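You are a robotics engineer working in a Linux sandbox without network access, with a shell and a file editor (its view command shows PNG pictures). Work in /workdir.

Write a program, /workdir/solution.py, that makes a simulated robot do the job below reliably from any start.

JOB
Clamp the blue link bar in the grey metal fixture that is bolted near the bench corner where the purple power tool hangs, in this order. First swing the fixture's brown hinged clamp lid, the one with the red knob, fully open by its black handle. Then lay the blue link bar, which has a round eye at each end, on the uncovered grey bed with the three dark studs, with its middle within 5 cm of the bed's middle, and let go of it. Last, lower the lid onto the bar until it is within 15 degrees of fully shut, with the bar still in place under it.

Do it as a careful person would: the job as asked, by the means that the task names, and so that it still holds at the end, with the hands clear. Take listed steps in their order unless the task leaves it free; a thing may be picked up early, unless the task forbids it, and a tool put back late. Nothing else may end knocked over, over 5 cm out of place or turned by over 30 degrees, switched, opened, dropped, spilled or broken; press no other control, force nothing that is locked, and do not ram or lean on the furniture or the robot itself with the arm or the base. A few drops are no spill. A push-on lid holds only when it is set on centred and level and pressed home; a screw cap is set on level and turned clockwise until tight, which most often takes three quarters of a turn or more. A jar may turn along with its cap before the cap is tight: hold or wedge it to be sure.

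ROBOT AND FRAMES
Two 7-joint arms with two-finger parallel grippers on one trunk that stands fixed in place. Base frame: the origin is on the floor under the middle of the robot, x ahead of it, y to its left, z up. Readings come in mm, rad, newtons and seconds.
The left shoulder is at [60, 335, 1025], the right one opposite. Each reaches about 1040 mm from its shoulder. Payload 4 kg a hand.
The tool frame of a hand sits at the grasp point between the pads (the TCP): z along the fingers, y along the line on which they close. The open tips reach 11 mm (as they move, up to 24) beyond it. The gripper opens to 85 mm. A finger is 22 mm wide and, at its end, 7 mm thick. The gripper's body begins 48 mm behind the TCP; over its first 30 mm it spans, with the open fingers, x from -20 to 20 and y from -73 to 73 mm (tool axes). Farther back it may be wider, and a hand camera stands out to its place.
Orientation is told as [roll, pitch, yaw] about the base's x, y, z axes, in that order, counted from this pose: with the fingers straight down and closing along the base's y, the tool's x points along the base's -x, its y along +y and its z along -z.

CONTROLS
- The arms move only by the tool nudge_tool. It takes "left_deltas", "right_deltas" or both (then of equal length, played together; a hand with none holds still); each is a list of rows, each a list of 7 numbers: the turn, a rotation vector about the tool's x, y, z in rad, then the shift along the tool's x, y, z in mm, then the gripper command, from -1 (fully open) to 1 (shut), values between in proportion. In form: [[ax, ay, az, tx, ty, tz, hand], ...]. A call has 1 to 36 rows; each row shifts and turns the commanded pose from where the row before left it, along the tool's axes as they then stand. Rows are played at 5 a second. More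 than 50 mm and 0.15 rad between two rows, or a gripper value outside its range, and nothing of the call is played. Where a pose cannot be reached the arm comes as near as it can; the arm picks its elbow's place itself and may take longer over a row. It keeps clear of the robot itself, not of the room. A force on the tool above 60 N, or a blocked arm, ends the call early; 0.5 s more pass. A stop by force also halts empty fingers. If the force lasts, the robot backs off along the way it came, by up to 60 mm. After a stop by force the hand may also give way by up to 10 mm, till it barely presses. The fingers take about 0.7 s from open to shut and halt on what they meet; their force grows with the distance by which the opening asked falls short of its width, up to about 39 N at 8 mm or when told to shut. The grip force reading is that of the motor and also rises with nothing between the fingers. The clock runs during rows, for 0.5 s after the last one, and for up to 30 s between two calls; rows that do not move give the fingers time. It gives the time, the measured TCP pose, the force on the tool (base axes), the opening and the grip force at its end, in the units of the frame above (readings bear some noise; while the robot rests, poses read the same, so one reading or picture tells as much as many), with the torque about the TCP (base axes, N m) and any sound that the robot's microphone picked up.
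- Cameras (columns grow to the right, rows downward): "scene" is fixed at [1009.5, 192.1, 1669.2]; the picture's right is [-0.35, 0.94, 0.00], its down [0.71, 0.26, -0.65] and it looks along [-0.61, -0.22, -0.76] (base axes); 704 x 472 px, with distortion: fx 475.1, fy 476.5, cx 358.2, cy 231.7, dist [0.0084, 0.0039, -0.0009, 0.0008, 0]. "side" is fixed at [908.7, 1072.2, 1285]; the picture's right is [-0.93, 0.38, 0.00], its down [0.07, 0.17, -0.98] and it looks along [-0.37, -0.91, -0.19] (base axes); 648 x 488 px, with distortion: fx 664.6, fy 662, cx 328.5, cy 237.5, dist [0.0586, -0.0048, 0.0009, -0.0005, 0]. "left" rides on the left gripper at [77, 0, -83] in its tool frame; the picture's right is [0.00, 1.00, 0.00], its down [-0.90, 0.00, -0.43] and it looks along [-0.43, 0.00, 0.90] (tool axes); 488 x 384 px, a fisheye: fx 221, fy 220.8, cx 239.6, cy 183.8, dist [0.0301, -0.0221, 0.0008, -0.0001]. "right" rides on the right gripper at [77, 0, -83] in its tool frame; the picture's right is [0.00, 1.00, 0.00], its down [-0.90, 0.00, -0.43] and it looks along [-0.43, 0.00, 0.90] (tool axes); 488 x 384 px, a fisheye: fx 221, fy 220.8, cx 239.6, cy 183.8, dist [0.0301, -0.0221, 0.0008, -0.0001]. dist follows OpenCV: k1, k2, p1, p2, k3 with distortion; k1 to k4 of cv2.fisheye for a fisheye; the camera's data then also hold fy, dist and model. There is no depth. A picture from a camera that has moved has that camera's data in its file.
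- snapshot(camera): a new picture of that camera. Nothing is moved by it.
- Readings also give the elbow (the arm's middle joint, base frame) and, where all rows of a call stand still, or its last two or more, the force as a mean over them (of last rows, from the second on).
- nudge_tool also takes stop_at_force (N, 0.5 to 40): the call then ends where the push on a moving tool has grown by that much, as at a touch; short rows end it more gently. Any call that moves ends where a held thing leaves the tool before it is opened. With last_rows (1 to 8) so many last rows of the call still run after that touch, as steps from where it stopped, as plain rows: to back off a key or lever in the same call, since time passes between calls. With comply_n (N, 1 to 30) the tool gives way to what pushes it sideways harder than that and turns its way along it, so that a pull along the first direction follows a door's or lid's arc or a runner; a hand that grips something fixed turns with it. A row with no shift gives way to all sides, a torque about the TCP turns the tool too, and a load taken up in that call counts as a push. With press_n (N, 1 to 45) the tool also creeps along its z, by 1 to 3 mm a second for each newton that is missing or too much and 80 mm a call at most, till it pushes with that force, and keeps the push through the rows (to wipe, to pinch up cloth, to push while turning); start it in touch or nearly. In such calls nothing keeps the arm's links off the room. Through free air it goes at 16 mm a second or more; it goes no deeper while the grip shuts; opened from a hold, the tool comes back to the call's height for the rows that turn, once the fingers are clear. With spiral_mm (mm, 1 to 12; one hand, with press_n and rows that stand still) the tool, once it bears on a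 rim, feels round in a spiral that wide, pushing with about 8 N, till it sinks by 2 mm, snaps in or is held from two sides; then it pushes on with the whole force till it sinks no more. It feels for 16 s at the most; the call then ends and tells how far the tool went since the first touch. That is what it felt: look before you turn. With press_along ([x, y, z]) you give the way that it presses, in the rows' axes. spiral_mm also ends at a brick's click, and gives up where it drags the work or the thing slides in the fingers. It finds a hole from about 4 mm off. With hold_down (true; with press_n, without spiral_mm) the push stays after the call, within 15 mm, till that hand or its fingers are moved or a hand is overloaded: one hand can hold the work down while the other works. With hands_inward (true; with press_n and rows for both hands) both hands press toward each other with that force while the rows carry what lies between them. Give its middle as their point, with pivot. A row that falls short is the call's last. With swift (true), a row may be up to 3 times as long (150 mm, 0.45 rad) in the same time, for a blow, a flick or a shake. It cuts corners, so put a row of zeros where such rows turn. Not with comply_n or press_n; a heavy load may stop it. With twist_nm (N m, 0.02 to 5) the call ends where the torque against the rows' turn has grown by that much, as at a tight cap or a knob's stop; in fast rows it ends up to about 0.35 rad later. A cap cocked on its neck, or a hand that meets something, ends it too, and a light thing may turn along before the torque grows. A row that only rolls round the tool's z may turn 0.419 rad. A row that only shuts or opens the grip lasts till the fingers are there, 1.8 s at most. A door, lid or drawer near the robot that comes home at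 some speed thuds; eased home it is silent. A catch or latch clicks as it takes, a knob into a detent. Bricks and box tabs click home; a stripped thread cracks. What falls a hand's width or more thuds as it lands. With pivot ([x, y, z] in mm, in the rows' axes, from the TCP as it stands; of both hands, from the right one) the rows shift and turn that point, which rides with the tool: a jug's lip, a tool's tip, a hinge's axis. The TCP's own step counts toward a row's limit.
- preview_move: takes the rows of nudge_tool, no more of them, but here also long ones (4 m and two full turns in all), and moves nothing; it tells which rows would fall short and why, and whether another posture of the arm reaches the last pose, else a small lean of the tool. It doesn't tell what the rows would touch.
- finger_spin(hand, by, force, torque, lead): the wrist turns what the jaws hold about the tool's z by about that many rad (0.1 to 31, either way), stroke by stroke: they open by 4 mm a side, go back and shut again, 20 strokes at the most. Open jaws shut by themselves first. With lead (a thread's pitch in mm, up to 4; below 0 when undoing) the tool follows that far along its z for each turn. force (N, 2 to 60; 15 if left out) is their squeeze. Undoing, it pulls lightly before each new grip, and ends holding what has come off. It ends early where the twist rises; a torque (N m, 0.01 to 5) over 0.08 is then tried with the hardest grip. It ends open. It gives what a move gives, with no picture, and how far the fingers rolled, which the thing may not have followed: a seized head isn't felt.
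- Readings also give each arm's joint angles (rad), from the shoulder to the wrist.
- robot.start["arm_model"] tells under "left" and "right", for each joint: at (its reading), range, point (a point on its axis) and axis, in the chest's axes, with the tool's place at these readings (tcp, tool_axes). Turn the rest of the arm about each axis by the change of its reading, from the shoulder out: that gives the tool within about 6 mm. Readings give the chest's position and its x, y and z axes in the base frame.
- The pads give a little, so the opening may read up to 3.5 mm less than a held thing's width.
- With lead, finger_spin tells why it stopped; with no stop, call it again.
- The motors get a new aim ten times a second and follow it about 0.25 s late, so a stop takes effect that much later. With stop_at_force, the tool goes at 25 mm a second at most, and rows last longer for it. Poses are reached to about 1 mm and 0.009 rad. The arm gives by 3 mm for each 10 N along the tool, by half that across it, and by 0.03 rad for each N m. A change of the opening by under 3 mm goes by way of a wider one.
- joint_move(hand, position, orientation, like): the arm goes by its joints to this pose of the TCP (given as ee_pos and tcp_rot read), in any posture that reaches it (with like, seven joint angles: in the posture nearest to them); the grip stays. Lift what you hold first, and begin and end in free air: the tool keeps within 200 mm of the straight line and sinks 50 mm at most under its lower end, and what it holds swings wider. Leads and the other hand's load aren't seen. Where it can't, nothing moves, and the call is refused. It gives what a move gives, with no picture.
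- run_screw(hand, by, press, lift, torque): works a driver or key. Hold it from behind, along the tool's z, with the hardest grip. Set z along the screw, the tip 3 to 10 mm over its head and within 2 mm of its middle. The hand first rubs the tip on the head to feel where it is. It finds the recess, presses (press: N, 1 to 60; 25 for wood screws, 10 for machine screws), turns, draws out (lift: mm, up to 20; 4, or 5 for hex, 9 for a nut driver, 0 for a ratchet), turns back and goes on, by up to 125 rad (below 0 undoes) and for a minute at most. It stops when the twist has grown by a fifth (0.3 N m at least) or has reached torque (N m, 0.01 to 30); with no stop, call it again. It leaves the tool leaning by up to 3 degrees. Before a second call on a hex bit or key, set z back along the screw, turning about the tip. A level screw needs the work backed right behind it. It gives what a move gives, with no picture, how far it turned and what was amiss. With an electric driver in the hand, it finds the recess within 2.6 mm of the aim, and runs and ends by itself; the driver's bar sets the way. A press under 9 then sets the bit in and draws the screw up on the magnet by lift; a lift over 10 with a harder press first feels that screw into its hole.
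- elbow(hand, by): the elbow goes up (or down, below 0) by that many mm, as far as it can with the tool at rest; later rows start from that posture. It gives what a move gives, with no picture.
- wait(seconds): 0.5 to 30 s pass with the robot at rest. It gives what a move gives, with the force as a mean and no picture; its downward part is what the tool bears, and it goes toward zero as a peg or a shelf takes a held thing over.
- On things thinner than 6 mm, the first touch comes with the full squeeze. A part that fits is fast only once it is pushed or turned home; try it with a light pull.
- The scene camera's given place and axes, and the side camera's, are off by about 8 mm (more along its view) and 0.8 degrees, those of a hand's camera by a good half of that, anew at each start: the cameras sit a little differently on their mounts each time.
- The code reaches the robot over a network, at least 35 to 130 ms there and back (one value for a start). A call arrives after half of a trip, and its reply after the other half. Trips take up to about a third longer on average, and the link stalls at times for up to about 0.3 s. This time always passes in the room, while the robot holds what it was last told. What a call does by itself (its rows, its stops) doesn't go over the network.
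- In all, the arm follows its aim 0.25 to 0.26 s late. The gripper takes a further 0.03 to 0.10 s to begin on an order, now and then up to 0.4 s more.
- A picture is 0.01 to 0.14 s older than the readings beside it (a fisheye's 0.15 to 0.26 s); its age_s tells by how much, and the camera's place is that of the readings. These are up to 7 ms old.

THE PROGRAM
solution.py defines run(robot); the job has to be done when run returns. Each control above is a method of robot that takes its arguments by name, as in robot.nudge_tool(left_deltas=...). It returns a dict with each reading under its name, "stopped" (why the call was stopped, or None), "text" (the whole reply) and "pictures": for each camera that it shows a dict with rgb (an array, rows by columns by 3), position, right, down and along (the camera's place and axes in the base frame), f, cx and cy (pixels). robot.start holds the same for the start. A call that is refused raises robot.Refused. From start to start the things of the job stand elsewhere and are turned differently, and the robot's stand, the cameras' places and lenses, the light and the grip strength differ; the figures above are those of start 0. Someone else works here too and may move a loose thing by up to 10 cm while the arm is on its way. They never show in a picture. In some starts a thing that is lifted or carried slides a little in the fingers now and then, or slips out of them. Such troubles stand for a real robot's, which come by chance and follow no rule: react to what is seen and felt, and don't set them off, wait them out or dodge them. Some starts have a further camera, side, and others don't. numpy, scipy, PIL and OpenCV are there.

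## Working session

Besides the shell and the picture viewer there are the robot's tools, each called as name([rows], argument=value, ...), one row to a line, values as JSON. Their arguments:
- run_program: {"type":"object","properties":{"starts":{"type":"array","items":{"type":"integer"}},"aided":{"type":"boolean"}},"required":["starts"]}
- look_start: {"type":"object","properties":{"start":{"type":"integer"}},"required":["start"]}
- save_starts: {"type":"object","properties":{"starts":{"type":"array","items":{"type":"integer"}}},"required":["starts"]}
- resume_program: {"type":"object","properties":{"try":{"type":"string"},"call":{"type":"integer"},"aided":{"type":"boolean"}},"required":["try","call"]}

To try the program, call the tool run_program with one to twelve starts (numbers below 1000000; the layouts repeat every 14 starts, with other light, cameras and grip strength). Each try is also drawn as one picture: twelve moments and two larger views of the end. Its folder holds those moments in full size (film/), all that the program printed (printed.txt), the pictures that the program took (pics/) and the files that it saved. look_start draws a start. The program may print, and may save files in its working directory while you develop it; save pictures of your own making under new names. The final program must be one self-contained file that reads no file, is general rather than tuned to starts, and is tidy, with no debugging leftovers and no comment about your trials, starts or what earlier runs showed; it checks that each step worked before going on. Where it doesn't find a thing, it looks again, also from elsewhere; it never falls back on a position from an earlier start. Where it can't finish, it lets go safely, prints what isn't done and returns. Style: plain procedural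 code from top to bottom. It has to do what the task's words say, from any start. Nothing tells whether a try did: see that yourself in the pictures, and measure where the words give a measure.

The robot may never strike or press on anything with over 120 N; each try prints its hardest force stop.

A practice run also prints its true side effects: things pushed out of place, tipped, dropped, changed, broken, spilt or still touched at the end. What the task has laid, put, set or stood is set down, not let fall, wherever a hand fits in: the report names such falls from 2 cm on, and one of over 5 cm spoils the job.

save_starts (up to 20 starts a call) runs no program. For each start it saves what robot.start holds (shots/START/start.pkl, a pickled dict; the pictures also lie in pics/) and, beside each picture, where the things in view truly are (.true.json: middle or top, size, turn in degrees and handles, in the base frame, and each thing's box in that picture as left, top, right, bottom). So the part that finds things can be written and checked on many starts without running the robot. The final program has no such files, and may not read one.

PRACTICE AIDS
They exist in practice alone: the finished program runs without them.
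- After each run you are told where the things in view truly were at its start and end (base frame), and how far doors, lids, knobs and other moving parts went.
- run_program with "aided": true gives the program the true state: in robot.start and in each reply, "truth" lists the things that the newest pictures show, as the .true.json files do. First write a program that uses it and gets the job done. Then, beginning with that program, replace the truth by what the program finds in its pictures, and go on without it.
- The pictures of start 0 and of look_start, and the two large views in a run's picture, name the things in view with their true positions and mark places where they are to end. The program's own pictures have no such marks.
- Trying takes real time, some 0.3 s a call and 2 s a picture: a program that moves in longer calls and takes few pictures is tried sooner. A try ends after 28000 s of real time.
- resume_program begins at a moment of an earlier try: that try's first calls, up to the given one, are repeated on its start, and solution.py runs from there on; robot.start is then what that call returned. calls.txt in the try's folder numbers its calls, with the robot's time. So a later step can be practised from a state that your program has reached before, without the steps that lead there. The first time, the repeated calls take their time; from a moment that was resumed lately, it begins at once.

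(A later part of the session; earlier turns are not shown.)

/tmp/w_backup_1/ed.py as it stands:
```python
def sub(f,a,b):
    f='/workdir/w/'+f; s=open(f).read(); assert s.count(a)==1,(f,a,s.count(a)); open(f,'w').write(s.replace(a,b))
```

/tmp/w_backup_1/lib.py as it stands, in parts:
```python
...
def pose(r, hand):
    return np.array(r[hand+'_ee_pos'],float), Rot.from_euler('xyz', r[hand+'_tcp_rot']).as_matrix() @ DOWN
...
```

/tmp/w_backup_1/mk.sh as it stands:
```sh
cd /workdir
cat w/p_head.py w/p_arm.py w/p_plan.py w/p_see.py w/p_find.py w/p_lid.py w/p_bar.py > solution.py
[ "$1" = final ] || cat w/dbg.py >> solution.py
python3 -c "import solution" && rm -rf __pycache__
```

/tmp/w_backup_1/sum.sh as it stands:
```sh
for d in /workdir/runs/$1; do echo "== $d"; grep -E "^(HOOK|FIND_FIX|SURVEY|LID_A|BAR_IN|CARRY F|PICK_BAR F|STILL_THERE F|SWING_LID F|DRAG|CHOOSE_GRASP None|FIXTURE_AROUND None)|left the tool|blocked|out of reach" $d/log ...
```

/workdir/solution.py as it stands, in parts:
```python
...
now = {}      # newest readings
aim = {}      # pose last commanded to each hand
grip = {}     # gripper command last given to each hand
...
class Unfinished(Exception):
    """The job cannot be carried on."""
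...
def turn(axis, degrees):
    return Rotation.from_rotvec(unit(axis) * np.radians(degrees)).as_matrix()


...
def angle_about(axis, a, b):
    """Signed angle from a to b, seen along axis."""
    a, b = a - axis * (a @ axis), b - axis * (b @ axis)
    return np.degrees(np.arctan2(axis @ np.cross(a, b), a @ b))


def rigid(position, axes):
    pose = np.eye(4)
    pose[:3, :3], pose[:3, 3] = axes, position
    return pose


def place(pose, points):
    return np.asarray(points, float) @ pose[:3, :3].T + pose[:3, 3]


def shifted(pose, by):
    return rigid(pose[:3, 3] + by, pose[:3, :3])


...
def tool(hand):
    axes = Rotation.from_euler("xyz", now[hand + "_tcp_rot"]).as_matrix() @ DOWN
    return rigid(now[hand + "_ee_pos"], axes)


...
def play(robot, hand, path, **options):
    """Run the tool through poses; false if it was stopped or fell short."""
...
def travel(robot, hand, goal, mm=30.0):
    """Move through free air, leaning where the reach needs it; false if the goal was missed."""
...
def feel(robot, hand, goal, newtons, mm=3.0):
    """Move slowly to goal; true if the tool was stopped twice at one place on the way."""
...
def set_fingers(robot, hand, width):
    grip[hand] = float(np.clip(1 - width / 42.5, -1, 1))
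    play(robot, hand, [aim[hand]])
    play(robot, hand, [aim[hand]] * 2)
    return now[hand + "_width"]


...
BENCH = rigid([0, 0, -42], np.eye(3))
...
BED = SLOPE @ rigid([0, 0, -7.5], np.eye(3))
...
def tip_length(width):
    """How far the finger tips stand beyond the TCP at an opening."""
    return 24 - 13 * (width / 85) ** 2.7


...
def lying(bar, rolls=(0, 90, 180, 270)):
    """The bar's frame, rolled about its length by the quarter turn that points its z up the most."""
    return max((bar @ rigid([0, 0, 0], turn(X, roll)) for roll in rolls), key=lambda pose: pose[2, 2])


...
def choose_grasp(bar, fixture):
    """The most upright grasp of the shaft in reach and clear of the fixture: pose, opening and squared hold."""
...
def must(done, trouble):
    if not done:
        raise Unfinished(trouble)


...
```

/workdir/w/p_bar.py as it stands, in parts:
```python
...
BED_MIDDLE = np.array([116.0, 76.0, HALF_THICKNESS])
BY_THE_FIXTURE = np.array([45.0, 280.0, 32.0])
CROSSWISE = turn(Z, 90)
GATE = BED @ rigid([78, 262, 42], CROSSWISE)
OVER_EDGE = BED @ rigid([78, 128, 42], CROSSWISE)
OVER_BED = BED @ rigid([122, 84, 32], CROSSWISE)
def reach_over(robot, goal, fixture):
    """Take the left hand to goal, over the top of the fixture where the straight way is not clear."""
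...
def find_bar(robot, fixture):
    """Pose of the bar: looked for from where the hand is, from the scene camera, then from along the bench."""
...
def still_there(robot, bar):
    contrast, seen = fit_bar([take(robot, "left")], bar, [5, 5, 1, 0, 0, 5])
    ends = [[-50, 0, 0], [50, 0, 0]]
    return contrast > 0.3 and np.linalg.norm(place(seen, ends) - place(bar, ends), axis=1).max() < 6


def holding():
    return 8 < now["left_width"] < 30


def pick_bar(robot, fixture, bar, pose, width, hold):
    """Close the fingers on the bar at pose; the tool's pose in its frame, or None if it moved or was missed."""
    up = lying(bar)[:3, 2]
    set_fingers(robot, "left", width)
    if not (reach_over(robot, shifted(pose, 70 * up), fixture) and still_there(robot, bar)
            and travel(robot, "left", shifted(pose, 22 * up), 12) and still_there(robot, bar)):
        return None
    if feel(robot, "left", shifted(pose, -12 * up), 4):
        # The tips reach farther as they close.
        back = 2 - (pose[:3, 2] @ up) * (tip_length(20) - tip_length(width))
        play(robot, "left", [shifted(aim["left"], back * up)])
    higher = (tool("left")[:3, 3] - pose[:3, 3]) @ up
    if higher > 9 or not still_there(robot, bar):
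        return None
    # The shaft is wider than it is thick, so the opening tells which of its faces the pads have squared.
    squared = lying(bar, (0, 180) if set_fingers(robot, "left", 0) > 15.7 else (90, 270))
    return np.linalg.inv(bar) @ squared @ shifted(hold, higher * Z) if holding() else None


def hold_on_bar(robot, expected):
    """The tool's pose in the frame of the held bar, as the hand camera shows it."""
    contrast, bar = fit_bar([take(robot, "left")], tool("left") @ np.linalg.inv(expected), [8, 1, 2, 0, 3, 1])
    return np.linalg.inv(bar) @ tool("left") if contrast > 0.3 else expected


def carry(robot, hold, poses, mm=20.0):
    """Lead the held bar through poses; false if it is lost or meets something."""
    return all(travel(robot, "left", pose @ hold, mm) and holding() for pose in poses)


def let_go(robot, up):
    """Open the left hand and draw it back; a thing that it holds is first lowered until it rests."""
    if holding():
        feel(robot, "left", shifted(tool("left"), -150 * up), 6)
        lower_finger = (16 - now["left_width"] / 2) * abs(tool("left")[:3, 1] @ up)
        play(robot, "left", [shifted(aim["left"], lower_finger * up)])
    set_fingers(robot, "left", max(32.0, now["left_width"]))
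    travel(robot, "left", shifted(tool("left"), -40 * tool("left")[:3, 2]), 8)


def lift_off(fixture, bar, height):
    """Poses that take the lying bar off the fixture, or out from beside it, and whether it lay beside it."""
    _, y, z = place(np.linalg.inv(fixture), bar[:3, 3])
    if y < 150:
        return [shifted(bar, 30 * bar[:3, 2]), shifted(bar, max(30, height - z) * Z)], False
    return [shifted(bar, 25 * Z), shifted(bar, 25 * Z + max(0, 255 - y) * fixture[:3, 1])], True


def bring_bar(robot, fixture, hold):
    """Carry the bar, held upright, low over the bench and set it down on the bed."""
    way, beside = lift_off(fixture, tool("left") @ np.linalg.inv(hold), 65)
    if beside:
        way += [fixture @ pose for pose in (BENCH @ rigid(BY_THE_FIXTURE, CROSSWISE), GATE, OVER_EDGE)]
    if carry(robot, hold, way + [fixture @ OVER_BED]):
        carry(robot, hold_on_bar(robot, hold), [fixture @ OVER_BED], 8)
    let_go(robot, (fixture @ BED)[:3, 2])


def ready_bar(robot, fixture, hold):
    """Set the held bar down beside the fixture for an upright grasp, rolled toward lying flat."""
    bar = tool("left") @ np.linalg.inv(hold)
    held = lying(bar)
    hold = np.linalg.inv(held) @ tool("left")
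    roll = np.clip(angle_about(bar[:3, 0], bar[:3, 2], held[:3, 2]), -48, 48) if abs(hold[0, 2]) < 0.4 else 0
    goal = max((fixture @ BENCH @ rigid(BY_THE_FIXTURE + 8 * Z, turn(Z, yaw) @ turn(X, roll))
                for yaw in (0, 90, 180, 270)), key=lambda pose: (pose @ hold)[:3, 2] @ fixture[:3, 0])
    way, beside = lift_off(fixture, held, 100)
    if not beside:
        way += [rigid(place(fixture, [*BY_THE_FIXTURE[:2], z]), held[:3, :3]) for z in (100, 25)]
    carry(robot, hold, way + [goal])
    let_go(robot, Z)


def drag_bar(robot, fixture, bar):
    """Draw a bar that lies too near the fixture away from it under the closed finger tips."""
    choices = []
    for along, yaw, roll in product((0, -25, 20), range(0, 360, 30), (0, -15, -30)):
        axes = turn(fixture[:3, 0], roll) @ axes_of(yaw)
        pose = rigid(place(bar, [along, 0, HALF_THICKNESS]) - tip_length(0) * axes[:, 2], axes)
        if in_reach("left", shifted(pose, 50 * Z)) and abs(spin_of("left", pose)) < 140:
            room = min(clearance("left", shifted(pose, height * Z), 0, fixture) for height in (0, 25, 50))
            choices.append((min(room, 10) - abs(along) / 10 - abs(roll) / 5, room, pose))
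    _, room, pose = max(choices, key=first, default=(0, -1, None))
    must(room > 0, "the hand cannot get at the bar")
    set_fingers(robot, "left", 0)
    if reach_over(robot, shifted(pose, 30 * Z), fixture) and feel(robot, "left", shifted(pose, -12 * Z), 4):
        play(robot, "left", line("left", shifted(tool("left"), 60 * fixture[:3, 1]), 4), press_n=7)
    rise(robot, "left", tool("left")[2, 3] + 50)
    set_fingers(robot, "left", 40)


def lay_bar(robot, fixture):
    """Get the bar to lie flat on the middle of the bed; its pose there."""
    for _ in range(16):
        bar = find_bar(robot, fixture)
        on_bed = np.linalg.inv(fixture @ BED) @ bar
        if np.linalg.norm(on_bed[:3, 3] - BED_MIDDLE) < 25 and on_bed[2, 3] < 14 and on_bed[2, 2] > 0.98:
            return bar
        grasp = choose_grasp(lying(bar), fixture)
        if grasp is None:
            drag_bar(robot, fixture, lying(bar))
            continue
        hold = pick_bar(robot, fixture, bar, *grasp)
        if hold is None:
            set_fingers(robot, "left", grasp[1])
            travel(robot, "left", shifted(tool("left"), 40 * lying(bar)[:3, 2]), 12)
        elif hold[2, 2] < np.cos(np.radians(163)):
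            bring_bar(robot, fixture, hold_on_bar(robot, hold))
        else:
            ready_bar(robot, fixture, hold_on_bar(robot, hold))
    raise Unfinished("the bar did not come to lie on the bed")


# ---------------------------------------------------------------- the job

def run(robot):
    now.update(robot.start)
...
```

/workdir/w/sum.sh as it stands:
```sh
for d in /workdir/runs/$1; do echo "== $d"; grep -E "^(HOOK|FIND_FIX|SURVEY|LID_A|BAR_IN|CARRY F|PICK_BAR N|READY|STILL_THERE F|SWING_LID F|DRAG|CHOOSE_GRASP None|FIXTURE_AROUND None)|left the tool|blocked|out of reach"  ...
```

run_program(starts=[106,3], aided=true)

```text
start 106: the program ran to its end; ended at 2434 s after 1749 calls; force stops 0; side effects: none; picture: runs/010_start106/film.png
truly, at the start (base frame, mm): near fixture clamp middle [554.0, -39.0, 988.0], turned to -0.0 degrees (shut 0.0, open 95.0); link arm middle [707.0, 180.0, 907.0], turned 140.0 degrees; near fixture middle [606.0, -50.0, 970.0], turned -45.0 degrees; purple nutrunner bit middle [280.0, -209.0, 889.0], turned to 0.0 degrees (shut 0.0, open 360.0); near fixture swing stop middle [712.0, -23.0, 1043.0], turned to -90.0 degrees (shut -90.0, open 0.0); sensor lead middle [694.0, -128.0, 931.0]; angle nutrunner middle [436.0, -365.0, 826.0], turned -45.0 degrees; blue link arm bush middle [674.0, 207.0, 920.0], slid to 0.0 (shut 0.0, open 10.0)
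truly, at the end (base frame, mm): near fixture clamp middle [474.0, 41.0, 999.0], turned to 95.0 degrees (shut 0.0, open 95.0); link arm middle [697.0, 105.0, 914.0], turned 178.0 degrees; near fixture middle [606.0, -50.0, 970.0], turned -45.0 degrees; near fixture swing stop middle [712.0, -23.0, 1043.0], turned to -90.0 degrees (shut -90.0, open 0.0); blue link arm bush middle [652.0, 106.0, 907.0], slid to 0.1 (shut 0.0, open 10.0); purple nutrunner bit middle [280.0, -209.0, 889.0], turned to 0.0 degrees (shut 0.0, open 360.0); round sensor connector middle [848.0, 118.0, 907.0], turned -45.0 degrees; red tag middle [776.0, 362.0, 879.0], turned -45.0 degrees; angle nutrunner middle [436.0, -365.0, 826.0], turned -45.0 degrees; purple nutrunner trigger middle [523.0, -452.0, 857.0], turned to -0.0 degrees (shut 0.0, open 8.0); sensor lead middle [694.0, -128.0, 931.0]; white plug middle [1010.0, 39.0, 951.0], turned -50.0 degrees; black sensor bracket middle [843.0, -171.0, 1003.0], turned -45.0 degrees
truly, parts that move: near fixture clamp turns from 0 (shut) to 95 (open) degrees: -0 at the start, -0 to 95 on the way, 95 at the end; purple nutrunner bit turns from 0 (shut) to 360 (open) degrees: 0 at the start, 0 to 0 on the way, 0 at the end; near fixture swing stop turns from -90 (shut) to 0 (open) degrees: -90 at the start, -90 to -90 on the way, -90 at the end; blue link arm bush slides from 0 (shut) to 10 (open) mm: 0 at the start, 0 to 0.1 on the way, 0.1 at the end; purple nutrunner trigger turns from 0 (shut) to 8 (open) degrees: -0 at the start, -0 to -0 on the way, -0 at the end
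Not done: laying the bar on the bed, lowering the lid onto the bar (the bar did not come to lie on the bed).

start 3: the program ran to its end; ended at 1412 s after 1012 calls; force stops 0; side effects: none; picture: runs/010_start3/film.png
truly, at the start (base frame, mm): near fixture clamp middle [483.0, -40.0, 988.0], turned to -0.0 degrees (shut 0.0, open 95.0); link arm middle [818.0, 307.0, 907.0], turned 72.0 degrees; near fixture middle [535.0, -50.0, 970.0], turned -45.0 degrees; near fixture swing stop middle [641.0, -24.0, 1043.0], turned to -90.0 degrees (shut -90.0, open 0.0); purple nutrunner bit middle [210.0, -209.0, 889.0], turned to 0.0 degrees (shut 0.0, open 360.0); sensor lead middle [623.0, -128.0, 931.0]; red tag middle [706.0, 362.0, 879.0], turned -45.0 degrees
truly, at the end (base frame, mm): near fixture clamp middle [481.0, -38.0, 991.0], turned to 2.9 degrees (shut 0.0, open 95.0); link arm middle [536.0, -52.0, 982.0], turned 44.0 degrees; near fixture middle [535.0, -50.0, 970.0], turned -45.0 degrees; purple nutrunner bit middle [210.0, -209.0, 889.0], turned to 0.0 degrees (shut 0.0, open 360.0); angle nutrunner middle [365.0, -365.0, 826.0], turned -45.0 degrees; purple nutrunner trigger middle [452.0, -452.0, 857.0], turned to -0.0 degrees (shut 0.0, open 8.0); blue link arm bush middle [564.0, -19.0, 994.0], slid to 0.0 (shut 0.0, open 10.0); sensor lead middle [623.0, -128.0, 931.0]
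truly, parts that move: near fixture clamp turns from 0 (shut) to 95 (open) degrees: -0 at the start, -0 to 95 on the way, 2.9 at the end; near fixture swing stop turns from -90 (shut) to 0 (open) degrees: -90 at the start, -90 to -90 on the way, -90 at the end; purple nutrunner bit turns from 0 (shut) to 360 (open) degrees: 0 at the start, 0 to 0 on the way, 0 at the end; purple nutrunner trigger turns from 0 (shut) to 8 (open) degrees: -0 at the start, -0 to -0 on the way, -0 at the end; blue link arm bush slides from 0 (shut) to 10 (open) mm: 0 at the start, 0 to 0 on the way, 0 at the end
Done: the lid rests on the bar, about 2 degrees from fully shut.
```

```bash
cd /workdir; bash w/sum.sh '010_start3' | cut -c1-130; bash w/sum.sh '010_start106' | cut -c1-130 | head -90
```

```text
== /workdir/runs/010_start3
SURVEY [[398.5,-36.3,942.9] yaw-44.7 tilt0] 
FIND_FIXTURE [[398.5,-36.3,942.9] yaw-44.7 tilt0] TRUE [[400,-36,942]]
LID_ANGLE (97,pic) TRUE [95]
SURVEY [[398.5,-35.7,942.7] yaw-45 tilt0] 
BAR_IN [[817.6,306.9,907.7] yaw71.5 tilt0]F[56,539,-35] TRUE [[818,307,907],72,0]
BAR_IN [[533.8,-54.3,981.8] yaw44.3 tilt20]F[109,82,39] TRUE [[534,-55,982],45,21]
HOOK drop 0.3 True [93. 97. 63.] -> [ 69. 101.  27.] 139 28
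BAR_IN [[518.2,-13.2,969.3] yaw94.2 tilt25.7]F[69,101,26] TRUE [[519,-13,970],94,28]
BAR_IN [[536.1,-50.9,981.5] yaw45.8 tilt20]F[108,87,39] TRUE [[536,-51,981],46,21]
HOOK recovered
HOOK drop 0.7 True [ 75. 115.  61.] -> [ 28. 139.  -4.] 93 106
BAR_IN [[515.6,42.9,939.6] yaw47.7 tilt75]F[27,139,-3] TRUE [[517,43,939],48,106]
  #240 l2 t314.8 p[11.1,168.1,39.9] F[-0.3,-0.7,-0.1] w0.1 j-1  ['stopped in row 2 (left hand): the held thing left the tool; the 
CARRY False 
READY_BAR None 
BAR_IN [[518,50.6,939.3] yaw-117.1 tilt73.7]F[24,146,-4] TRUE [[519,51,938],64,94]
READY_BAR None 
BAR_IN [[632.6,126,907.7] yaw-116.8 tilt0]F[52,280,-35] TRUE [[633,125,907],-117,0]
BAR_IN [[536.7,-50.9,981.6] yaw44.4 tilt20]F[108,87,39] TRUE [[537,-51,981],45,21]
HOOK recovered
HOOK drop 1.6 True [ 61. 208.  59.] -> [ 39. 208. -27.] 53 121
BAR_IN [[573.3,84.3,915.5] yaw7.7 tilt60.1]F[39,209,-27] TRUE [[573,84,916],8,121]
READY_BAR None 
BAR_IN [[634.1,130,915.4] yaw-133.1 tilt89.6]F[50,284,-27] TRUE [[634,130,914],-133,90]
READY_BAR None 
BAR_IN [[635.4,108,907.7] yaw-165.4 tilt0]F[67,269,-35] TRUE [[635,107,907],-165,0]
BAR_IN [[535.1,-53,981.8] yaw43.8 tilt20]F[109,84,39] TRUE [[535,-53,982],44,21]
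HOOK recovered
HOOK drop 1.4 True [ 61. 182.  59.] -> [ 51. 180. -29.] 85 90
BAR_IN [[561.4,55.7,917] yaw39.6 tilt90]F[51,180,-26] TRUE [[562,56,914],40,90]
  #545 l1 t734.8 p[93.4,114.2,64.7] F[-6.7,12.8,-1] w28.4 j-58  ['stops so far: 1','stopped in row 1 (left hand): the arm was bloc
CARRY False 
BAR_IN [[511.4,40.3,940.9] yaw-133.1 tilt73.1]F[26,134,-2] TRUE [[513,41,940],46,78]
STILL_THERE False 
PICK_BAR None 
BAR_IN [[513,42.7,939.3] yaw46.2 tilt77]F[26,137,-4] TRUE [[514,42,940],47,82]
BAR_IN [[512.3,-20.5,975.8] yaw103.6 tilt81.9]F[70,91,33] TRUE [[513,-21,975],103,79]
READY_BAR None 
BAR_IN [[630.4,128.3,907.7] yaw37.6 tilt0]F[49,280,-35] TRUE [[631,128,907],38,0]
BAR_IN [[534,-54.2,981.8] yaw43.8 tilt20]F[109,83,39] TRUE [[535,-54,982],44,21]
HOOK recovered
HOOK drop 1.2 True [ 61. 155.  59.] -> [ 55. 195. -36.] 67 0
BAR_IN [[574.3,63.9,907.7] yaw22.1 tilt0]F[54,195,-35] TRUE [[575,63,907],22,0]
BAR_IN [[534.3,-54,981.8] yaw43.4 tilt20]F[109,83,39] TRUE [[535,-54,982],44,21]
HOOK recovered
HOOK drop 1 True [ 61. 128.  59.] -> [ 40. 154.  -6.] 76 133
BAR_IN [[534.9,44.8,937.7] yaw30.2 tilt44.8]F[40,154,-5] TRUE [[536,45,937],31,133]
CHOOSE_GRASP None 
DRAG_BAR None 
BAR_IN [[526.9,49.9,937] yaw42.3 tilt47.3]F[31,152,-6] TRUE [[528,50,937],43,117]
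CHOOSE_GRASP None 
DRAG_BAR None 
BAR_IN [[546.6,75.2,915.7] yaw45.6 tilt60]F[27,183,-27] TRUE [[547,75,916],46,121]
READY_BAR None 
BAR_IN [[633.9,126.2,915.1] yaw-136.2 tilt90]F[53,281,-28] TRUE [[634,125,914],-136,90]
READY_BAR None 
BAR_IN [[622.3,133.7,907.7] yaw-136.1 tilt0]F[39,278,-35] TRUE [[622,133,907],-136,0]
BAR_IN [[536,-52.1,981.7] yaw43.8 tilt20]F[109,86,39] TRUE [[536,-52,982],44,21]
HOOK recovered
LID_ANGLE (2,pic) TRUE [2.9]
== /workdir/runs/010_start106
SURVEY [[470,-37,941.4] yaw-44.9 tilt0] 
FIND_FIXTURE [[470,-37,941.4] yaw-44.9 tilt0] TRUE [[470,-36,942]]
LID_ANGLE (97,pic) TRUE [95]
SURVEY [[469.4,-37.3,942.2] yaw-44.6 tilt0]F[-0,-1,1] 
BAR_IN [[708.3,178.9,907.2] yaw140.4 tilt0]F[17,321,-34] TRUE [[707,180,907],140,0]
BAR_IN [[608.3,-51.6,981.3] yaw44.3 tilt20]F[108,87,40] TRUE [[609,-50,982],44,21]
HOOK drop 0.3 True [93. 97. 63.] -> [ 68. 104.  27.] 140 26
BAR_IN [[590.8,-12.8,969.5] yaw95.3 tilt25.2]F[69,102,28] TRUE [[591,-11,969],95,26]
BAR_IN [[607.1,-52.1,981.2] yaw45.1 tilt20]F[108,86,40] TRUE [[608,-51,981],45,21]
HOOK recovered
HOOK drop 0.7 True [ 75. 115.  61.] -> [ 32. 134.  -2.] 100 151
BAR_IN [[586.2,35,940.9] yaw54.6 tilt29.5]F[32,133,-1] TRUE [[586,36,940],55,151]
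PICK_BAR None 
BAR_IN [[590.1,32.1,941.6] yaw34.5 tilt46.9]F[36,134,0] TRUE [[590,33,940],35,147]
CHOOSE_GRASP None 
DRAG_BAR None 
BAR_IN [[597.3,49.3,935.9] yaw48.6 tilt25.2]F[29,151,-6] TRUE [[598,50,935],49,157]
READY_BAR None 
BAR_IN [[716.3,120.2,915.1] yaw-127.2 tilt8]F[64,285,-26] TRUE [[716,120,914],-127,173]
READY_BAR None 
BAR_IN [[710.7,119.8,914.7] yaw-131.4 tilt8.3]F[60,281,-27] TRUE [[710,120,914],-132,173]
READY_BAR None 
BAR_IN [[714.3,116.8,915.4] yaw-129.9 tilt7.6]F[65,281,-26] TRUE [[714,117,914],-130,173]
READY_BAR None 
BAR_IN [[710,122.4,914.3] yaw-130.6 tilt8.2]F[58,282,-27] TRUE [[710,123,914],-131,173]
READY_BAR None 
BAR_IN [[712,118.7,915.3] yaw-130.1 tilt7.6]F[62,281,-26] TRUE [[712,119,914],-130,173]
READY_BAR None 
BAR_IN [[714.1,117.8,915.1] yaw-130.4 tilt7.5]F[64,282,-26] TRUE [[714,118,914],-131,173]
READY_BAR None 
BAR_IN [[713.2,120.3,914.7] yaw-130.8 tilt7.6]F[61,283,-27] TRUE [[713,121,914],-131,173]
READY_BAR None 
BAR_IN [[713.8,119.2,914.6] yaw-131.6 tilt7.9]F[63,283,-27] TRUE [[713,120,914],-132,173]
READY_BAR None 
BAR_IN [[689.2,138.1,914.5] yaw-140.5 tilt89.9]F[32,279,-27] TRUE [[689,138,914],-141,90]
READY_BAR None 
BAR_IN [[694.5,131.9,907.2] yaw-138.6 tilt0]F[40,278,-34] TRUE [[694,132,907],-139,0]
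BAR_IN [[608.2,-51.3,981.3] yaw45 tilt20]F[108,87,40] TRUE [[608,-50,981],45,21]
HOOK recovered
HOOK drop 1.6 True [ 61. 208.  59.] -> [ 55. 193. -35.] 51 0
BAR_IN [[644.1,59.8,907.2] yaw6.4 tilt0]F[55,191,-34] TRUE [[644,61,907],6,0]
BAR_IN [[604.1,-56.2,981.4] yaw43.6 tilt20]F[109,81,40] TRUE [[605,-55,982],44,21]
HOOK recovered
HOOK drop 1.4 True [ 61. 182.  59.] -> [ 39. 179. -28.] 89 173
BAR_IN [[622.9,61.6,916.4] yaw44.4 tilt6.2]F[39,178,-25] TRUE [[623,63,914],44,173]
STILL_THERE False 
PICK_BAR None 
BAR_IN [[639.4,137,915.5] yaw50.5 tilt7.5]F[-3,243,-26] TRUE [[639,138,914],50,173]
READY_BAR None 
BAR_IN [[712.3,120.4,915] yaw-127.7 tilt8.1]F[61,282,-26] TRUE [[712,121,914],-128,173]
READY_BAR None 
BAR_IN [[713.3,116.3,914.9] yaw-131 tilt7.8]F[64,280,-27] TRUE [[713,117,914],-131,173]
READY_BAR None 
BAR_IN [[714.6,116.4,914.9] yaw-131.1 tilt7.8]F[65,281,-27] TRUE [[714,117,914],-131,173]
READY_BAR None 
BAR_IN [[714.1,118.8,915.2] yaw-129.5 tilt7.5]F[63,283,-26] TRUE [[714,119,914],-130,173]
READY_BAR None 
BAR_IN [[714.6,121.6,914.7] yaw-130.6 tilt8.1]F[61,285,-27] TRUE [[714,122,914],-131,173]
READY_BAR None 
BAR_IN [[699,129.2,915.2] yaw-180 tilt89.3]F[45,279,-26] TRUE [[699,130,914],180,90]
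READY_BAR None 
BAR_IN [[693.5,135.5,907.2] yaw-138.8 tilt0]F[37,280,-34] TRUE [[693,136,907],-139,0]
BAR_IN [[607.5,-52.2,981.3] yaw44.8 tilt20]F[108,86,40] TRUE [[608,-51,981],45,21]
HOOK recovered
HOOK drop 1.2 True [ 61. 155.  59.] -> [ 42. 185.  -3.] 115 34
BAR_IN [[629.9,63.3,939.7] yaw70 tilt39]F[43,184,-2] TRUE [[629,65,939],70,34]
BAR_IN [[604.9,-55.5,981.5] yaw42.8 tilt20]F[109,82,40] TRUE [[605,-55,982],43,21]
HOOK recovered
HOOK drop 1 True [ 61. 128.  59.] -> [ 27. 152.  -4.] 105 153
BAR_IN [[596.5,51.6,940.1] yaw59.9 tilt47.6]F[27,152,-1] TRUE [[595,52,938],60,153]
PICK_BAR None 
BAR_IN [[596.6,52,939.8] yaw59.8 tilt47.9]F[27,152,-2] TRUE [[595,52,938],60,153]
PICK_BAR None 
BAR_IN [[596.4,51.9,939.4] yaw59.8 tilt47.9]F[27,152,-2] TRUE [[595,52,938],60,153]
PICK_BAR None 
BAR_IN [[595.4,50.7,939.4] yaw60 tilt26.7]F[27,151,-2] TRUE [[595,52,938],60,153]
READY_BAR None 
BAR_IN [[709.2,121.4,914.7] yaw-131 tilt7.9]F[58,281,-27] TRUE [[709,122,914],-131,173]
READY_BAR None 
BAR_IN [[708.8,121.9,914.9] yaw-131.1 tilt8]F[57,281,-27] TRUE [[708,122,914],-131,173]
READY_BAR None 
BAR_IN [[713.7,118.8,914.8] yaw-130.6 tilt7.9]F[63,282,-27] TRUE [[713,119,914],-131,173]
READY_BAR None 
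BAR_IN [[709.9,119.8,914.8] yaw-130.4 tilt7.5]F[59,280,-27] TRUE [[709,120,914],-131,173]
READY_BAR None 
BAR_IN [[711.9,119.2,914.5] yaw-130.2 tilt7.9]F[61,281,-27] TRUE [[711,120,914],-130,173]
READY_BAR None 
BAR_IN [[715.6,117.7,914.5] yaw-129.9 tilt7.8]F[65,283,-27] TRUE [[715,118,914],-130,173]
READY_BAR None 
```

```bash
cd /workdir; grep -n "HOOK drop 1.4" runs/010_start3/log.txt; awk '/HOOK drop 1.4/{f=1} f{print; n++} n>62{exit}' runs/010_start3/log.txt | cut -c1-190 | tail -48
```

```text
519:HOOK drop 1.4 True [ 61. 182.  59.] -> [ 51. 180. -29.] 85.0 90
STILL_THERE True 
  #526 l4 t712.5 p[49.5, 193.2, 15.3] F[0.2, -0.4, -0.2] w54.5 j-72  
  #528 snap left
STILL_THERE True 
  #529 l12 t717.0 p[49.7, 193.4, -18.4] F[-0.2, -0.4, 0.5] w54.5 j-71 4 
  #531 snap left
STILL_THERE True 
  #532 l1 t719.7 p[48.5, 193.5, -16.5] F[-2.8, 3.5, 4.0] w16.9 j-71  
  #533 l2 t720.6 p[48.4, 193.4, -16.6] F[-4.5, 2.8, 3.2] w16.9 j-71  
PICK_BAR [[15.8, 0.0, 9.0] yaw-0.0 tilt15.0]F[-297.0, -244.0, -934.0] 
  #535 snap left
HOLD_ON_BAR [[15.8, 0.0, 9.0] yaw-0.0 tilt15.0]F[-297.0, -244.0, -934.0] 
  #536 l2 t723.2 p[45.1, 193.3, 0.5] F[-4.7, 5.2, -5.4] w15.2 j-71  
  #537 l1 t724.0 p[47.4, 191.6, 8.8] F[-8.0, 4.4, -5.1] w16.7 j-71  
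  #538 l4 t725.3 p[54.0, 272.7, 15.2] F[0.5, -0.3, -0.2] w14.1 j-67  
  #539 l1 t726.1 p[48.2, 269.8, 8.0] F[0.7, 0.8, -1.5] w14.1 j-67  
  #540 l3 t727.3 p[45.5, 295.6, 0.1] F[0.1, -0.8, 1.7] w14.1 j-53  
  #541 l4 t729.4 p[59.7, 279.0, 64.1] F[0.3, -0.2, -0.9] w14.1 j-43  
  #542 l7 t731.4 p[57.8, 142.6, 70.6] F[0.6, -0.2, -0.1] w14.1 j-51  
  #543 l4 t732.8 p[92.7, 112.9, 66.4] F[-4.7, 23.7, -2.7] w29.9 j-58  
  #544 l1 t733.5 p[97.6, 111.8, 68.0] F[-3.6, 25.6, -4.6] w34.6 j-59  
  #545 l1 t734.8 p[93.4, 114.2, 64.7] F[-6.7, 12.8, -1.0] w28.4 j-58  ['stops so far: 1', 'stopped in row 1 (left hand): the arm was blocked; the commanded pose is now the measured one']
CARRY False 
  #546 l36 t736.2 p[89.1, 116.7, 58.3] F[-6.8, 9.3, -0.3] w22.5 j-57 6 ['stops so far: 1', 'stopped in row 4 (left hand): the force on the tool changed by as much as was asked; the commanded
  #547 l36 t737.4 p[84.6, 117.3, 56.2] F[-6.6, 9.1, -0.4] w18.8 j-57 6 ['stops so far: 1', 'stopped in row 3 (left hand): the force on the tool changed by as much as was asked; the commanded
  #548 l36 t738.5 p[80.6, 117.2, 54.8] F[-5.7, 7.1, 0.1] w16.3 j-56 6 ['stops so far: 1', 'stopped in row 3 (left hand): the force on the tool changed by as much as was asked; the commanded 
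  #549 l36 t739.6 p[78.3, 117.1, 53.5] F[-4.3, 4.9, -0.5] w15.0 j-56 6 ['stops so far: 1', 'stopped in row 3 (left hand): the force on the tool changed by as much as was asked; the commanded
  #550 l36 t740.7 p[77.9, 117.0, 53.1] F[-3.7, 3.7, 0.0] w14.4 j-56 6 ['stops so far: 1', 'stopped in row 3 (left hand): the force on the tool changed by as much as was asked; the commanded 
  #551 l1 t741.5 p[78.1, 117.0, 53.2] F[-3.7, 5.0, -1.4] w14.4 j-56  ['stops so far: 1']
  #552 l1 t743.3 p[77.5, 116.7, 53.0] F[0.3, -0.4, -1.1] w32.3 j-56  ['stops so far: 1']
  #553 l2 t744.2 p[77.4, 116.8, 53.0] F[1.0, -1.0, 0.8] w32.3 j-56  ['stops so far: 1']
  #554 l6 t746.0 p[70.8, 125.9, 92.6] F[-0.2, 0.3, -0.3] w32.3 j-57  ['stops so far: 1']
  #556 snap left
  #557 l11 t750.6 p[10.1, 168.5, 146.6] F[-0.7, -0.8, -0.1] w32.3 j9  ['stops so far: 1']
  #559 snap left
  #560 l5 t753.8 p[10.2, 95.6, 151.3] F[-0.5, 0.6, -0.1] w32.3 j-9  ['stops so far: 1']
  #562 snap left
  #563 l5 t756.8 p[-62.5, 156.4, 208.3] F[0.3, 0.4, -0.1] w32.3 j19  ['stops so far: 1']
  #565 snap left
BAR_IN [[511.4, 40.3, 940.9] yaw-133.1 tilt73.1]F[26.0, 134.0, -2.0] TRUE [[513.0, 41.0, 940.0], 46.0, 78]
CHOOSE_GRASP ([[529.9, 68.9, 948.7] yaw43.4 tilt34.5]F[19.0, 167.0, 6.0], 38.00, [[-28.9, 0.0, 19.6] yaw180.0 tilt10.0]F[-329.0, -275.0, -923.0]) 
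  #566 l1 t763.7 p[-62.5, 157.2, 208.1] F[0.6, -0.1, 0.1] w38.3 j19  ['stops so far: 1']
  #567 l2 t764.7 p[-62.5, 157.2, 208.1] F[0.1, -0.5, -1.3] w38.3 j19  ['stops so far: 1']
  #568 l14 t768.8 p[-1.9, 187.2, 70.5] F[0.2, -0.2, -0.4] w38.3 j-41  ['stops so far: 1']
  #570 snap left
STILL_THERE True 
  #571 l5 t772.6 p[12.7, 174.4, 25.1] F[0.5, 0.0, 0.4] w38.3 j-39  ['stops so far: 1']
  #573 snap left
```

```bash
cd /workdir; awk '/HOOK drop 1.0/{f=1} f{print; n++} n>36{exit}' runs/010_start106/log.txt | cut -c1-170 | tail -26; grep -c "blocked" runs/010*/log.txt; grep "blocked" runs/010_start106/log.txt | cut -c1-150
```

```text
  #1202 l1 t1628.2 p[-54.7, 179.0, 192.5] F[-0.3, -0.1, -0.6] w54.4 j-20  
  #1203 l2 t1629.2 p[-54.7, 179.0, 192.5] F[-0.7, 0.4, -0.3] w54.4 j-20  
  #1204 l10 t1631.7 p[76.6, 193.9, 75.5] F[-4.6, 2.7, 1.9] w53.0 j-81  
  #1206 snap left
STILL_THERE True 
  #1207 l4 t1634.7 p[49.6, 174.1, 41.2] F[0.1, -0.6, -0.6] w54.0 j-92  
  #1209 snap left
STILL_THERE True 
  #1210 l12 t1639.2 p[34.5, 163.3, 24.9] F[0.1, 2.0, 0.4] w54.0 j-96 4 ['stopped in row 11 (left hand): the force on the tool changed by as much as was asked; the command
  #1211 l3 t1640.3 p[35.1, 163.2, 24.8] F[-0.8, 2.0, 0.6] w53.6 j-96 4 ['stopped in row 3 (left hand): the force on the tool changed by as much as was asked; the commande
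  #1212 l1 t1641.2 p[37.8, 163.8, 27.2] F[0.2, 1.0, 0.2] w54.2 j-95  
  #1214 snap left
STILL_THERE True 
  #1215 l1 t1644.0 p[37.7, 164.2, 27.5] F[-0.1, -0.2, 0.8] w0.0 j-95  
  #1216 l2 t1645.0 p[37.7, 164.2, 27.5] F[-0.7, -0.3, -0.1] w0.0 j-95  
PICK_BAR None 
  #1217 l1 t1646.3 p[37.6, 164.1, 27.5] F[0.2, 0.2, -0.1] w54.3 j-95  
  #1218 l2 t1647.3 p[37.7, 164.2, 27.5] F[-0.5, 0.1, 0.2] w54.3 j-95  
  #1219 l4 t1648.7 p[60.5, 181.9, 54.5] F[0.4, 0.2, -1.0] w54.3 j-88  
  #1221 snap left
  #1222 l11 t1653.3 p[-4.8, 188.2, 149.1] F[0.3, 0.5, 0.0] w54.3 j-7  
  #1224 snap left
  #1225 l5 t1656.4 p[12.5, 115.8, 151.4] F[-0.3, 0.4, -0.7] w54.3 j-20  
  #1227 snap left
  #1228 l5 t1659.6 p[-51.3, 174.0, 174.2] F[-0.2, -1.4, 0.6] w54.3 j-19  
  #1230 snap left
runs/010_start106/log.txt:0
runs/010_start3/log.txt:1
```

```bash
cd /workdir; cat > /tmp/e.py <<'EOF'
exec(open('/workdir/w/ed.py').read())
s=open('/workdir/w/p_bar.py').read()
a=s.index('def pick_bar'); b=s.index('def hold_on_bar')
s=s[:a]+'''def pick_bar(robot, fixture, bar, pose, width, hold):
    """Grip the bar at pose and lift it clear; the tool's pose in its frame, or None if it moved or was missed."""
    up = lying(bar)[:3, 2]
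    set_fingers(robot, "left", width)
    if not (reach_over(robot, shifted(pose, 70 * up), fixture) and still_there(robot, bar)
            and travel(robot, "left", shifted(pose, 22 * up), 12) and still_there(robot, bar)):
        return None
    if feel(robot, "left", shifted(pose, -12 * up), 4):
        # The tips reach farther as they close.
        back = 2 - (pose[:3, 2] @ up) * (tip_length(20) - tip_length(width))
        play(robot, "left", [shifted(aim["left"], back * up)])
    higher = (tool("left")[:3, 3] - pose[:3, 3]) @ up
    if higher > 9 or not still_there(robot, bar):
        return None
    set_fingers(robot, "left", 0)
    lifted = shifted(tool("left"), 25 * up)
    _, y, z = place(np.linalg.inv(fixture), bar[:3, 3] + 25 * up)
    clear = shifted(lifted, max(0, 255 - y) * fixture[:3, 1] if beside(fixture, bar) else max(0, 65 - z) * Z)
    if not (holding() and carry(robot, np.eye(4), [lifted, clear])):
        return None
    # The shaft is wider than it is thick, so the opening tells which of its faces the pads have squared.
    squared = lying(bar, (0, 180) if now["left_width"] > 15.7 else (90, 270))
    return np.linalg.inv(bar) @ squared @ shifted(hold, higher * Z)


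'''+s[b:]
a=s.index('def lift_off'); b=s.index('def drag_bar')
s=s[:a]+'''def bring_bar(robot, fixture, hold):
    """Carry the bar, held upright, low over the bench and set it down on the bed."""
    way = [OVER_BED]
    if beside(fixture, tool("left") @ np.linalg.inv(hold)):
        way = [BENCH @ rigid(BY_THE_FIXTURE, CROSSWISE), GATE, OVER_EDGE, OVER_BED]
    if carry(robot, hold, [fixture @ pose for pose in way]):
        carry(robot, hold_on_bar(robot, hold), [fixture @ OVER_BED], 8)
    let_go(robot, (fixture @ BED)[:3, 2])


def ready_bar(robot, fixture, hold):
    """Set the held bar down beside the fixture for an upright grasp, rolled so that it tips toward lying flat."""
    bar = tool("left") @ np.linalg.inv(hold)
    held = lying(bar)
    hold = np.linalg.inv(held) @ tool("left")
    roll = np.interp(angle_about(bar[:3, 0], bar[:3, 2], held[:3, 2]), [-180, -90, 90, 180], [-60, -48, 48, 60])
    goals = [fixture @ BENCH @ rigid(BY_THE_FIXTURE + 8 * Z, turn(Z, yaw) @ turn(X, roll * (abs(hold[0, 2]) < 0.4)))
             for yaw in (0, 90, 180, 270)]
    way = [max(goals, key=lambda pose: (pose @ hold)[:3, 2] @ fixture[:3, 0])]
    if not beside(fixture, held):
        way = [shifted(held, 35 * Z), *(rigid(place(fixture, [*BY_THE_FIXTURE[:2], z]), held[:3, :3])
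                                        for z in (100, 25)), *way]
    carry(robot, hold, way)
    let_go(robot, Z)


'''+s[b:]
a=s.index('def lay_bar'); b=s.index('# ---------------------------------------------------------------- the job')
s=s[:a]+'''def lay_bar(robot, fixture):
    """Get the bar to lie flat on the middle of the bed; its pose there."""
    misses = 0
    for _ in range(16):
        bar = find_bar(robot, fixture)
        on_bed = np.linalg.inv(fixture @ BED) @ bar
        if np.linalg.norm(on_bed[:3, 3] - BED_MIDDLE) < 25 and on_bed[2, 3] < 14 and on_bed[2, 2] > 0.98:
            return bar
        grasp = choose_grasp(lying(bar), fixture)
        if grasp is None or (misses >= 2 and 100 < on_bed[1, 3] < 230):
            must(drag_bar(robot, fixture, lying(bar)) or grasp, "the hand cannot get at the bar")
            misses = 0
            continue
        hold = pick_bar(robot, fixture, bar, *grasp)
        misses = misses + 1 if hold is None else 0
        if hold is None:
            let_go(robot, lying(bar)[:3, 2])
        elif hold[2, 2] < np.cos(np.radians(163)):
            bring_bar(robot, fixture, hold_on_bar(robot, hold))
        else:
            ready_bar(robot, fixture, hold_on_bar(robot, hold))
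    raise Unfinished("the bar did not come to lie on the bed")


'''+s[b:]
open('/workdir/w/p_bar.py','w').write(s)
sub('p_bar.py','''def holding():
    return 8 < now["left_width"] < 30
''','''def holding():
    return grip["left"] == 1 and 8 < now["left_width"] < 40


def beside(fixture, bar):
    return place(np.linalg.inv(fixture), bar[:3, 3])[1] > 150
''')
sub('p_bar.py','''    """Draw a bar that lies too near the fixture away from it under the closed finger tips."""''',
'''    """Draw the bar away from the fixture under the closed finger tips; false if there is no room for that."""''')
sub('p_bar.py','''    must(room > 0, "the hand cannot get at the bar")
''','''    if room < 0:
        return False
''')
sub('p_bar.py','''    set_fingers(robot, "left", 40)


def lay_bar''','''    set_fingers(robot, "left", 40)
    return True


def lay_bar''')
sub('p_bar.py','''        lower_finger = (16 - now["left_width"] / 2) * abs(tool("left")[:3, 1] @ up)
        play(robot, "left", [shifted(aim["left"], lower_finger * up)])
    set_fingers(robot, "left", max(32.0, now["left_width"]))
''','''        room_to_open = 7 * abs(tool("left")[:3, 1] @ up)
        play(robot, "left", [shifted(aim["left"], room_to_open * up)])
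    if grip["left"] == 1:
        set_fingers(robot, "left", max(32.0, now["left_width"] + 11))
''')
EOF
python3 /tmp/e.py; bash w/mk.sh; (echo "SCEN=[0.7,1.4,1.0,0.85]"; cat w/hook.py) >> solution.py; python3 -c "import solution"; rm -rf __pycache__
```

```text
(no output)
```

run_program(starts=[106,5], aided=true)

```text
start 106: the program ran to its end; ended at 1139 s after 805 calls; force stops 1, the hardest at 60 N; side effects: none; picture: runs/011_start106/film.png
truly, at the start (base frame, mm): near fixture clamp middle [554.0, -39.0, 988.0], turned to -0.0 degrees (shut 0.0, open 95.0); link arm middle [707.0, 180.0, 907.0], turned 140.0 degrees; near fixture middle [606.0, -50.0, 970.0], turned -45.0 degrees; purple nutrunner bit middle [280.0, -209.0, 889.0], turned to 0.0 degrees (shut 0.0, open 360.0); near fixture swing stop middle [712.0, -23.0, 1043.0], turned to -90.0 degrees (shut -90.0, open 0.0); sensor lead middle [694.0, -128.0, 931.0]; angle nutrunner middle [436.0, -365.0, 826.0], turned -45.0 degrees; blue link arm bush middle [674.0, 207.0, 920.0], slid to 0.0 (shut 0.0, open 10.0)
truly, at the end (base frame, mm): near fixture clamp middle [552.0, -38.0, 991.0], turned to 2.9 degrees (shut 0.0, open 95.0); link arm middle [606.0, -54.0, 982.0], turned 44.0 degrees; near fixture middle [606.0, -50.0, 970.0], turned -45.0 degrees; purple nutrunner bit middle [280.0, -209.0, 889.0], turned to 0.0 degrees (shut 0.0, open 360.0); angle nutrunner middle [436.0, -365.0, 826.0], turned -45.0 degrees; purple nutrunner trigger middle [523.0, -452.0, 857.0], turned to -0.0 degrees (shut 0.0, open 8.0)
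truly, parts that move: near fixture clamp turns from 0 (shut) to 95 (open) degrees: -0 at the start, -0 to 95 on the way, 2.9 at the end; purple nutrunner bit turns from 0 (shut) to 360 (open) degrees: 0 at the start, 0 to 0 on the way, 0 at the end; near fixture swing stop turns from -90 (shut) to 0 (open) degrees: -90 at the start, -90 to -90 on the way, -90 at the end; blue link arm bush slides from 0 (shut) to 10 (open) mm: 0 at the start, 0 to 0 on the way, 0 at the end; purple nutrunner trigger turns from 0 (shut) to 8 (open) degrees: -0 at the start, -0 to -0 on the way, -0 at the end
Done: the lid rests on the bar, about 3 degrees from fully shut.

start 5: the program ran to its end; ended at 983 s after 705 calls; force stops 0; side effects: none; picture: runs/011_start5/film.png
truly, at the start (base frame, mm): near fixture clamp middle [589.0, -75.0, 988.0], turned to -0.0 degrees (shut 0.0, open 95.0); link arm middle [731.0, 81.0, 907.0], turned 137.0 degrees; near fixture middle [641.0, -85.0, 970.0], turned -45.0 degrees; purple nutrunner bit middle [316.0, -244.0, 889.0], turned to 0.0 degrees (shut 0.0, open 360.0); near fixture swing stop middle [747.0, -59.0, 1043.0], turned to -90.0 degrees (shut -90.0, open 0.0); angle nutrunner middle [471.0, -400.0, 826.0], turned -45.0 degrees; sensor lead middle [729.0, -163.0, 931.0]; purple nutrunner trigger middle [558.0, -487.0, 857.0], turned to -0.0 degrees (shut 0.0, open 8.0)
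truly, at the end (base frame, mm): near fixture clamp middle [509.0, 5.0, 999.0], turned to 95.0 degrees (shut 0.0, open 95.0); link arm middle [749.0, 84.0, 914.0], turned -129.0 degrees; near fixture middle [641.0, -85.0, 970.0], turned -45.0 degrees; near fixture swing stop middle [747.0, -59.0, 1043.0], turned to -90.0 degrees (shut -90.0, open 0.0); blue link arm bush middle [722.0, 49.0, 907.0], slid to 0.0 (shut 0.0, open 10.0); purple nutrunner bit middle [316.0, -244.0, 889.0], turned to 0.0 degrees (shut 0.0, open 360.0); round sensor connector middle [883.0, 83.0, 907.0], turned -45.0 degrees; red tag middle [812.0, 327.0, 879.0], turned -45.0 degrees; sensor lead middle [729.0, -163.0, 931.0]; angle nutrunner middle [471.0, -400.0, 826.0], turned -45.0 degrees; purple nutrunner trigger middle [558.0, -487.0, 857.0], turned to -0.0 degrees (shut 0.0, open 8.0); black sensor bracket middle [879.0, -206.0, 1003.0], turned -45.0 degrees
truly, parts that move: near fixture clamp turns from 0 (shut) to 95 (open) degrees: -0 at the start, -0 to 95 on the way, 95 at the end; purple nutrunner bit turns from 0 (shut) to 360 (open) degrees: 0 at the start, 0 to 0 on the way, 0 at the end; near fixture swing stop turns from -90 (shut) to 0 (open) degrees: -90 at the start, -90 to -90 on the way, -90 at the end; purple nutrunner trigger turns from 0 (shut) to 8 (open) degrees: -0 at the start, -0 to -0 on the way, -0 at the end; blue link arm bush slides from 0 (shut) to 10 (open) mm: 0 at the start, 0 to 0 on the way, 0 at the end
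Not done: laying the bar on the bed, lowering the lid onto the bar (the bar did not come to lie on the bed).
```

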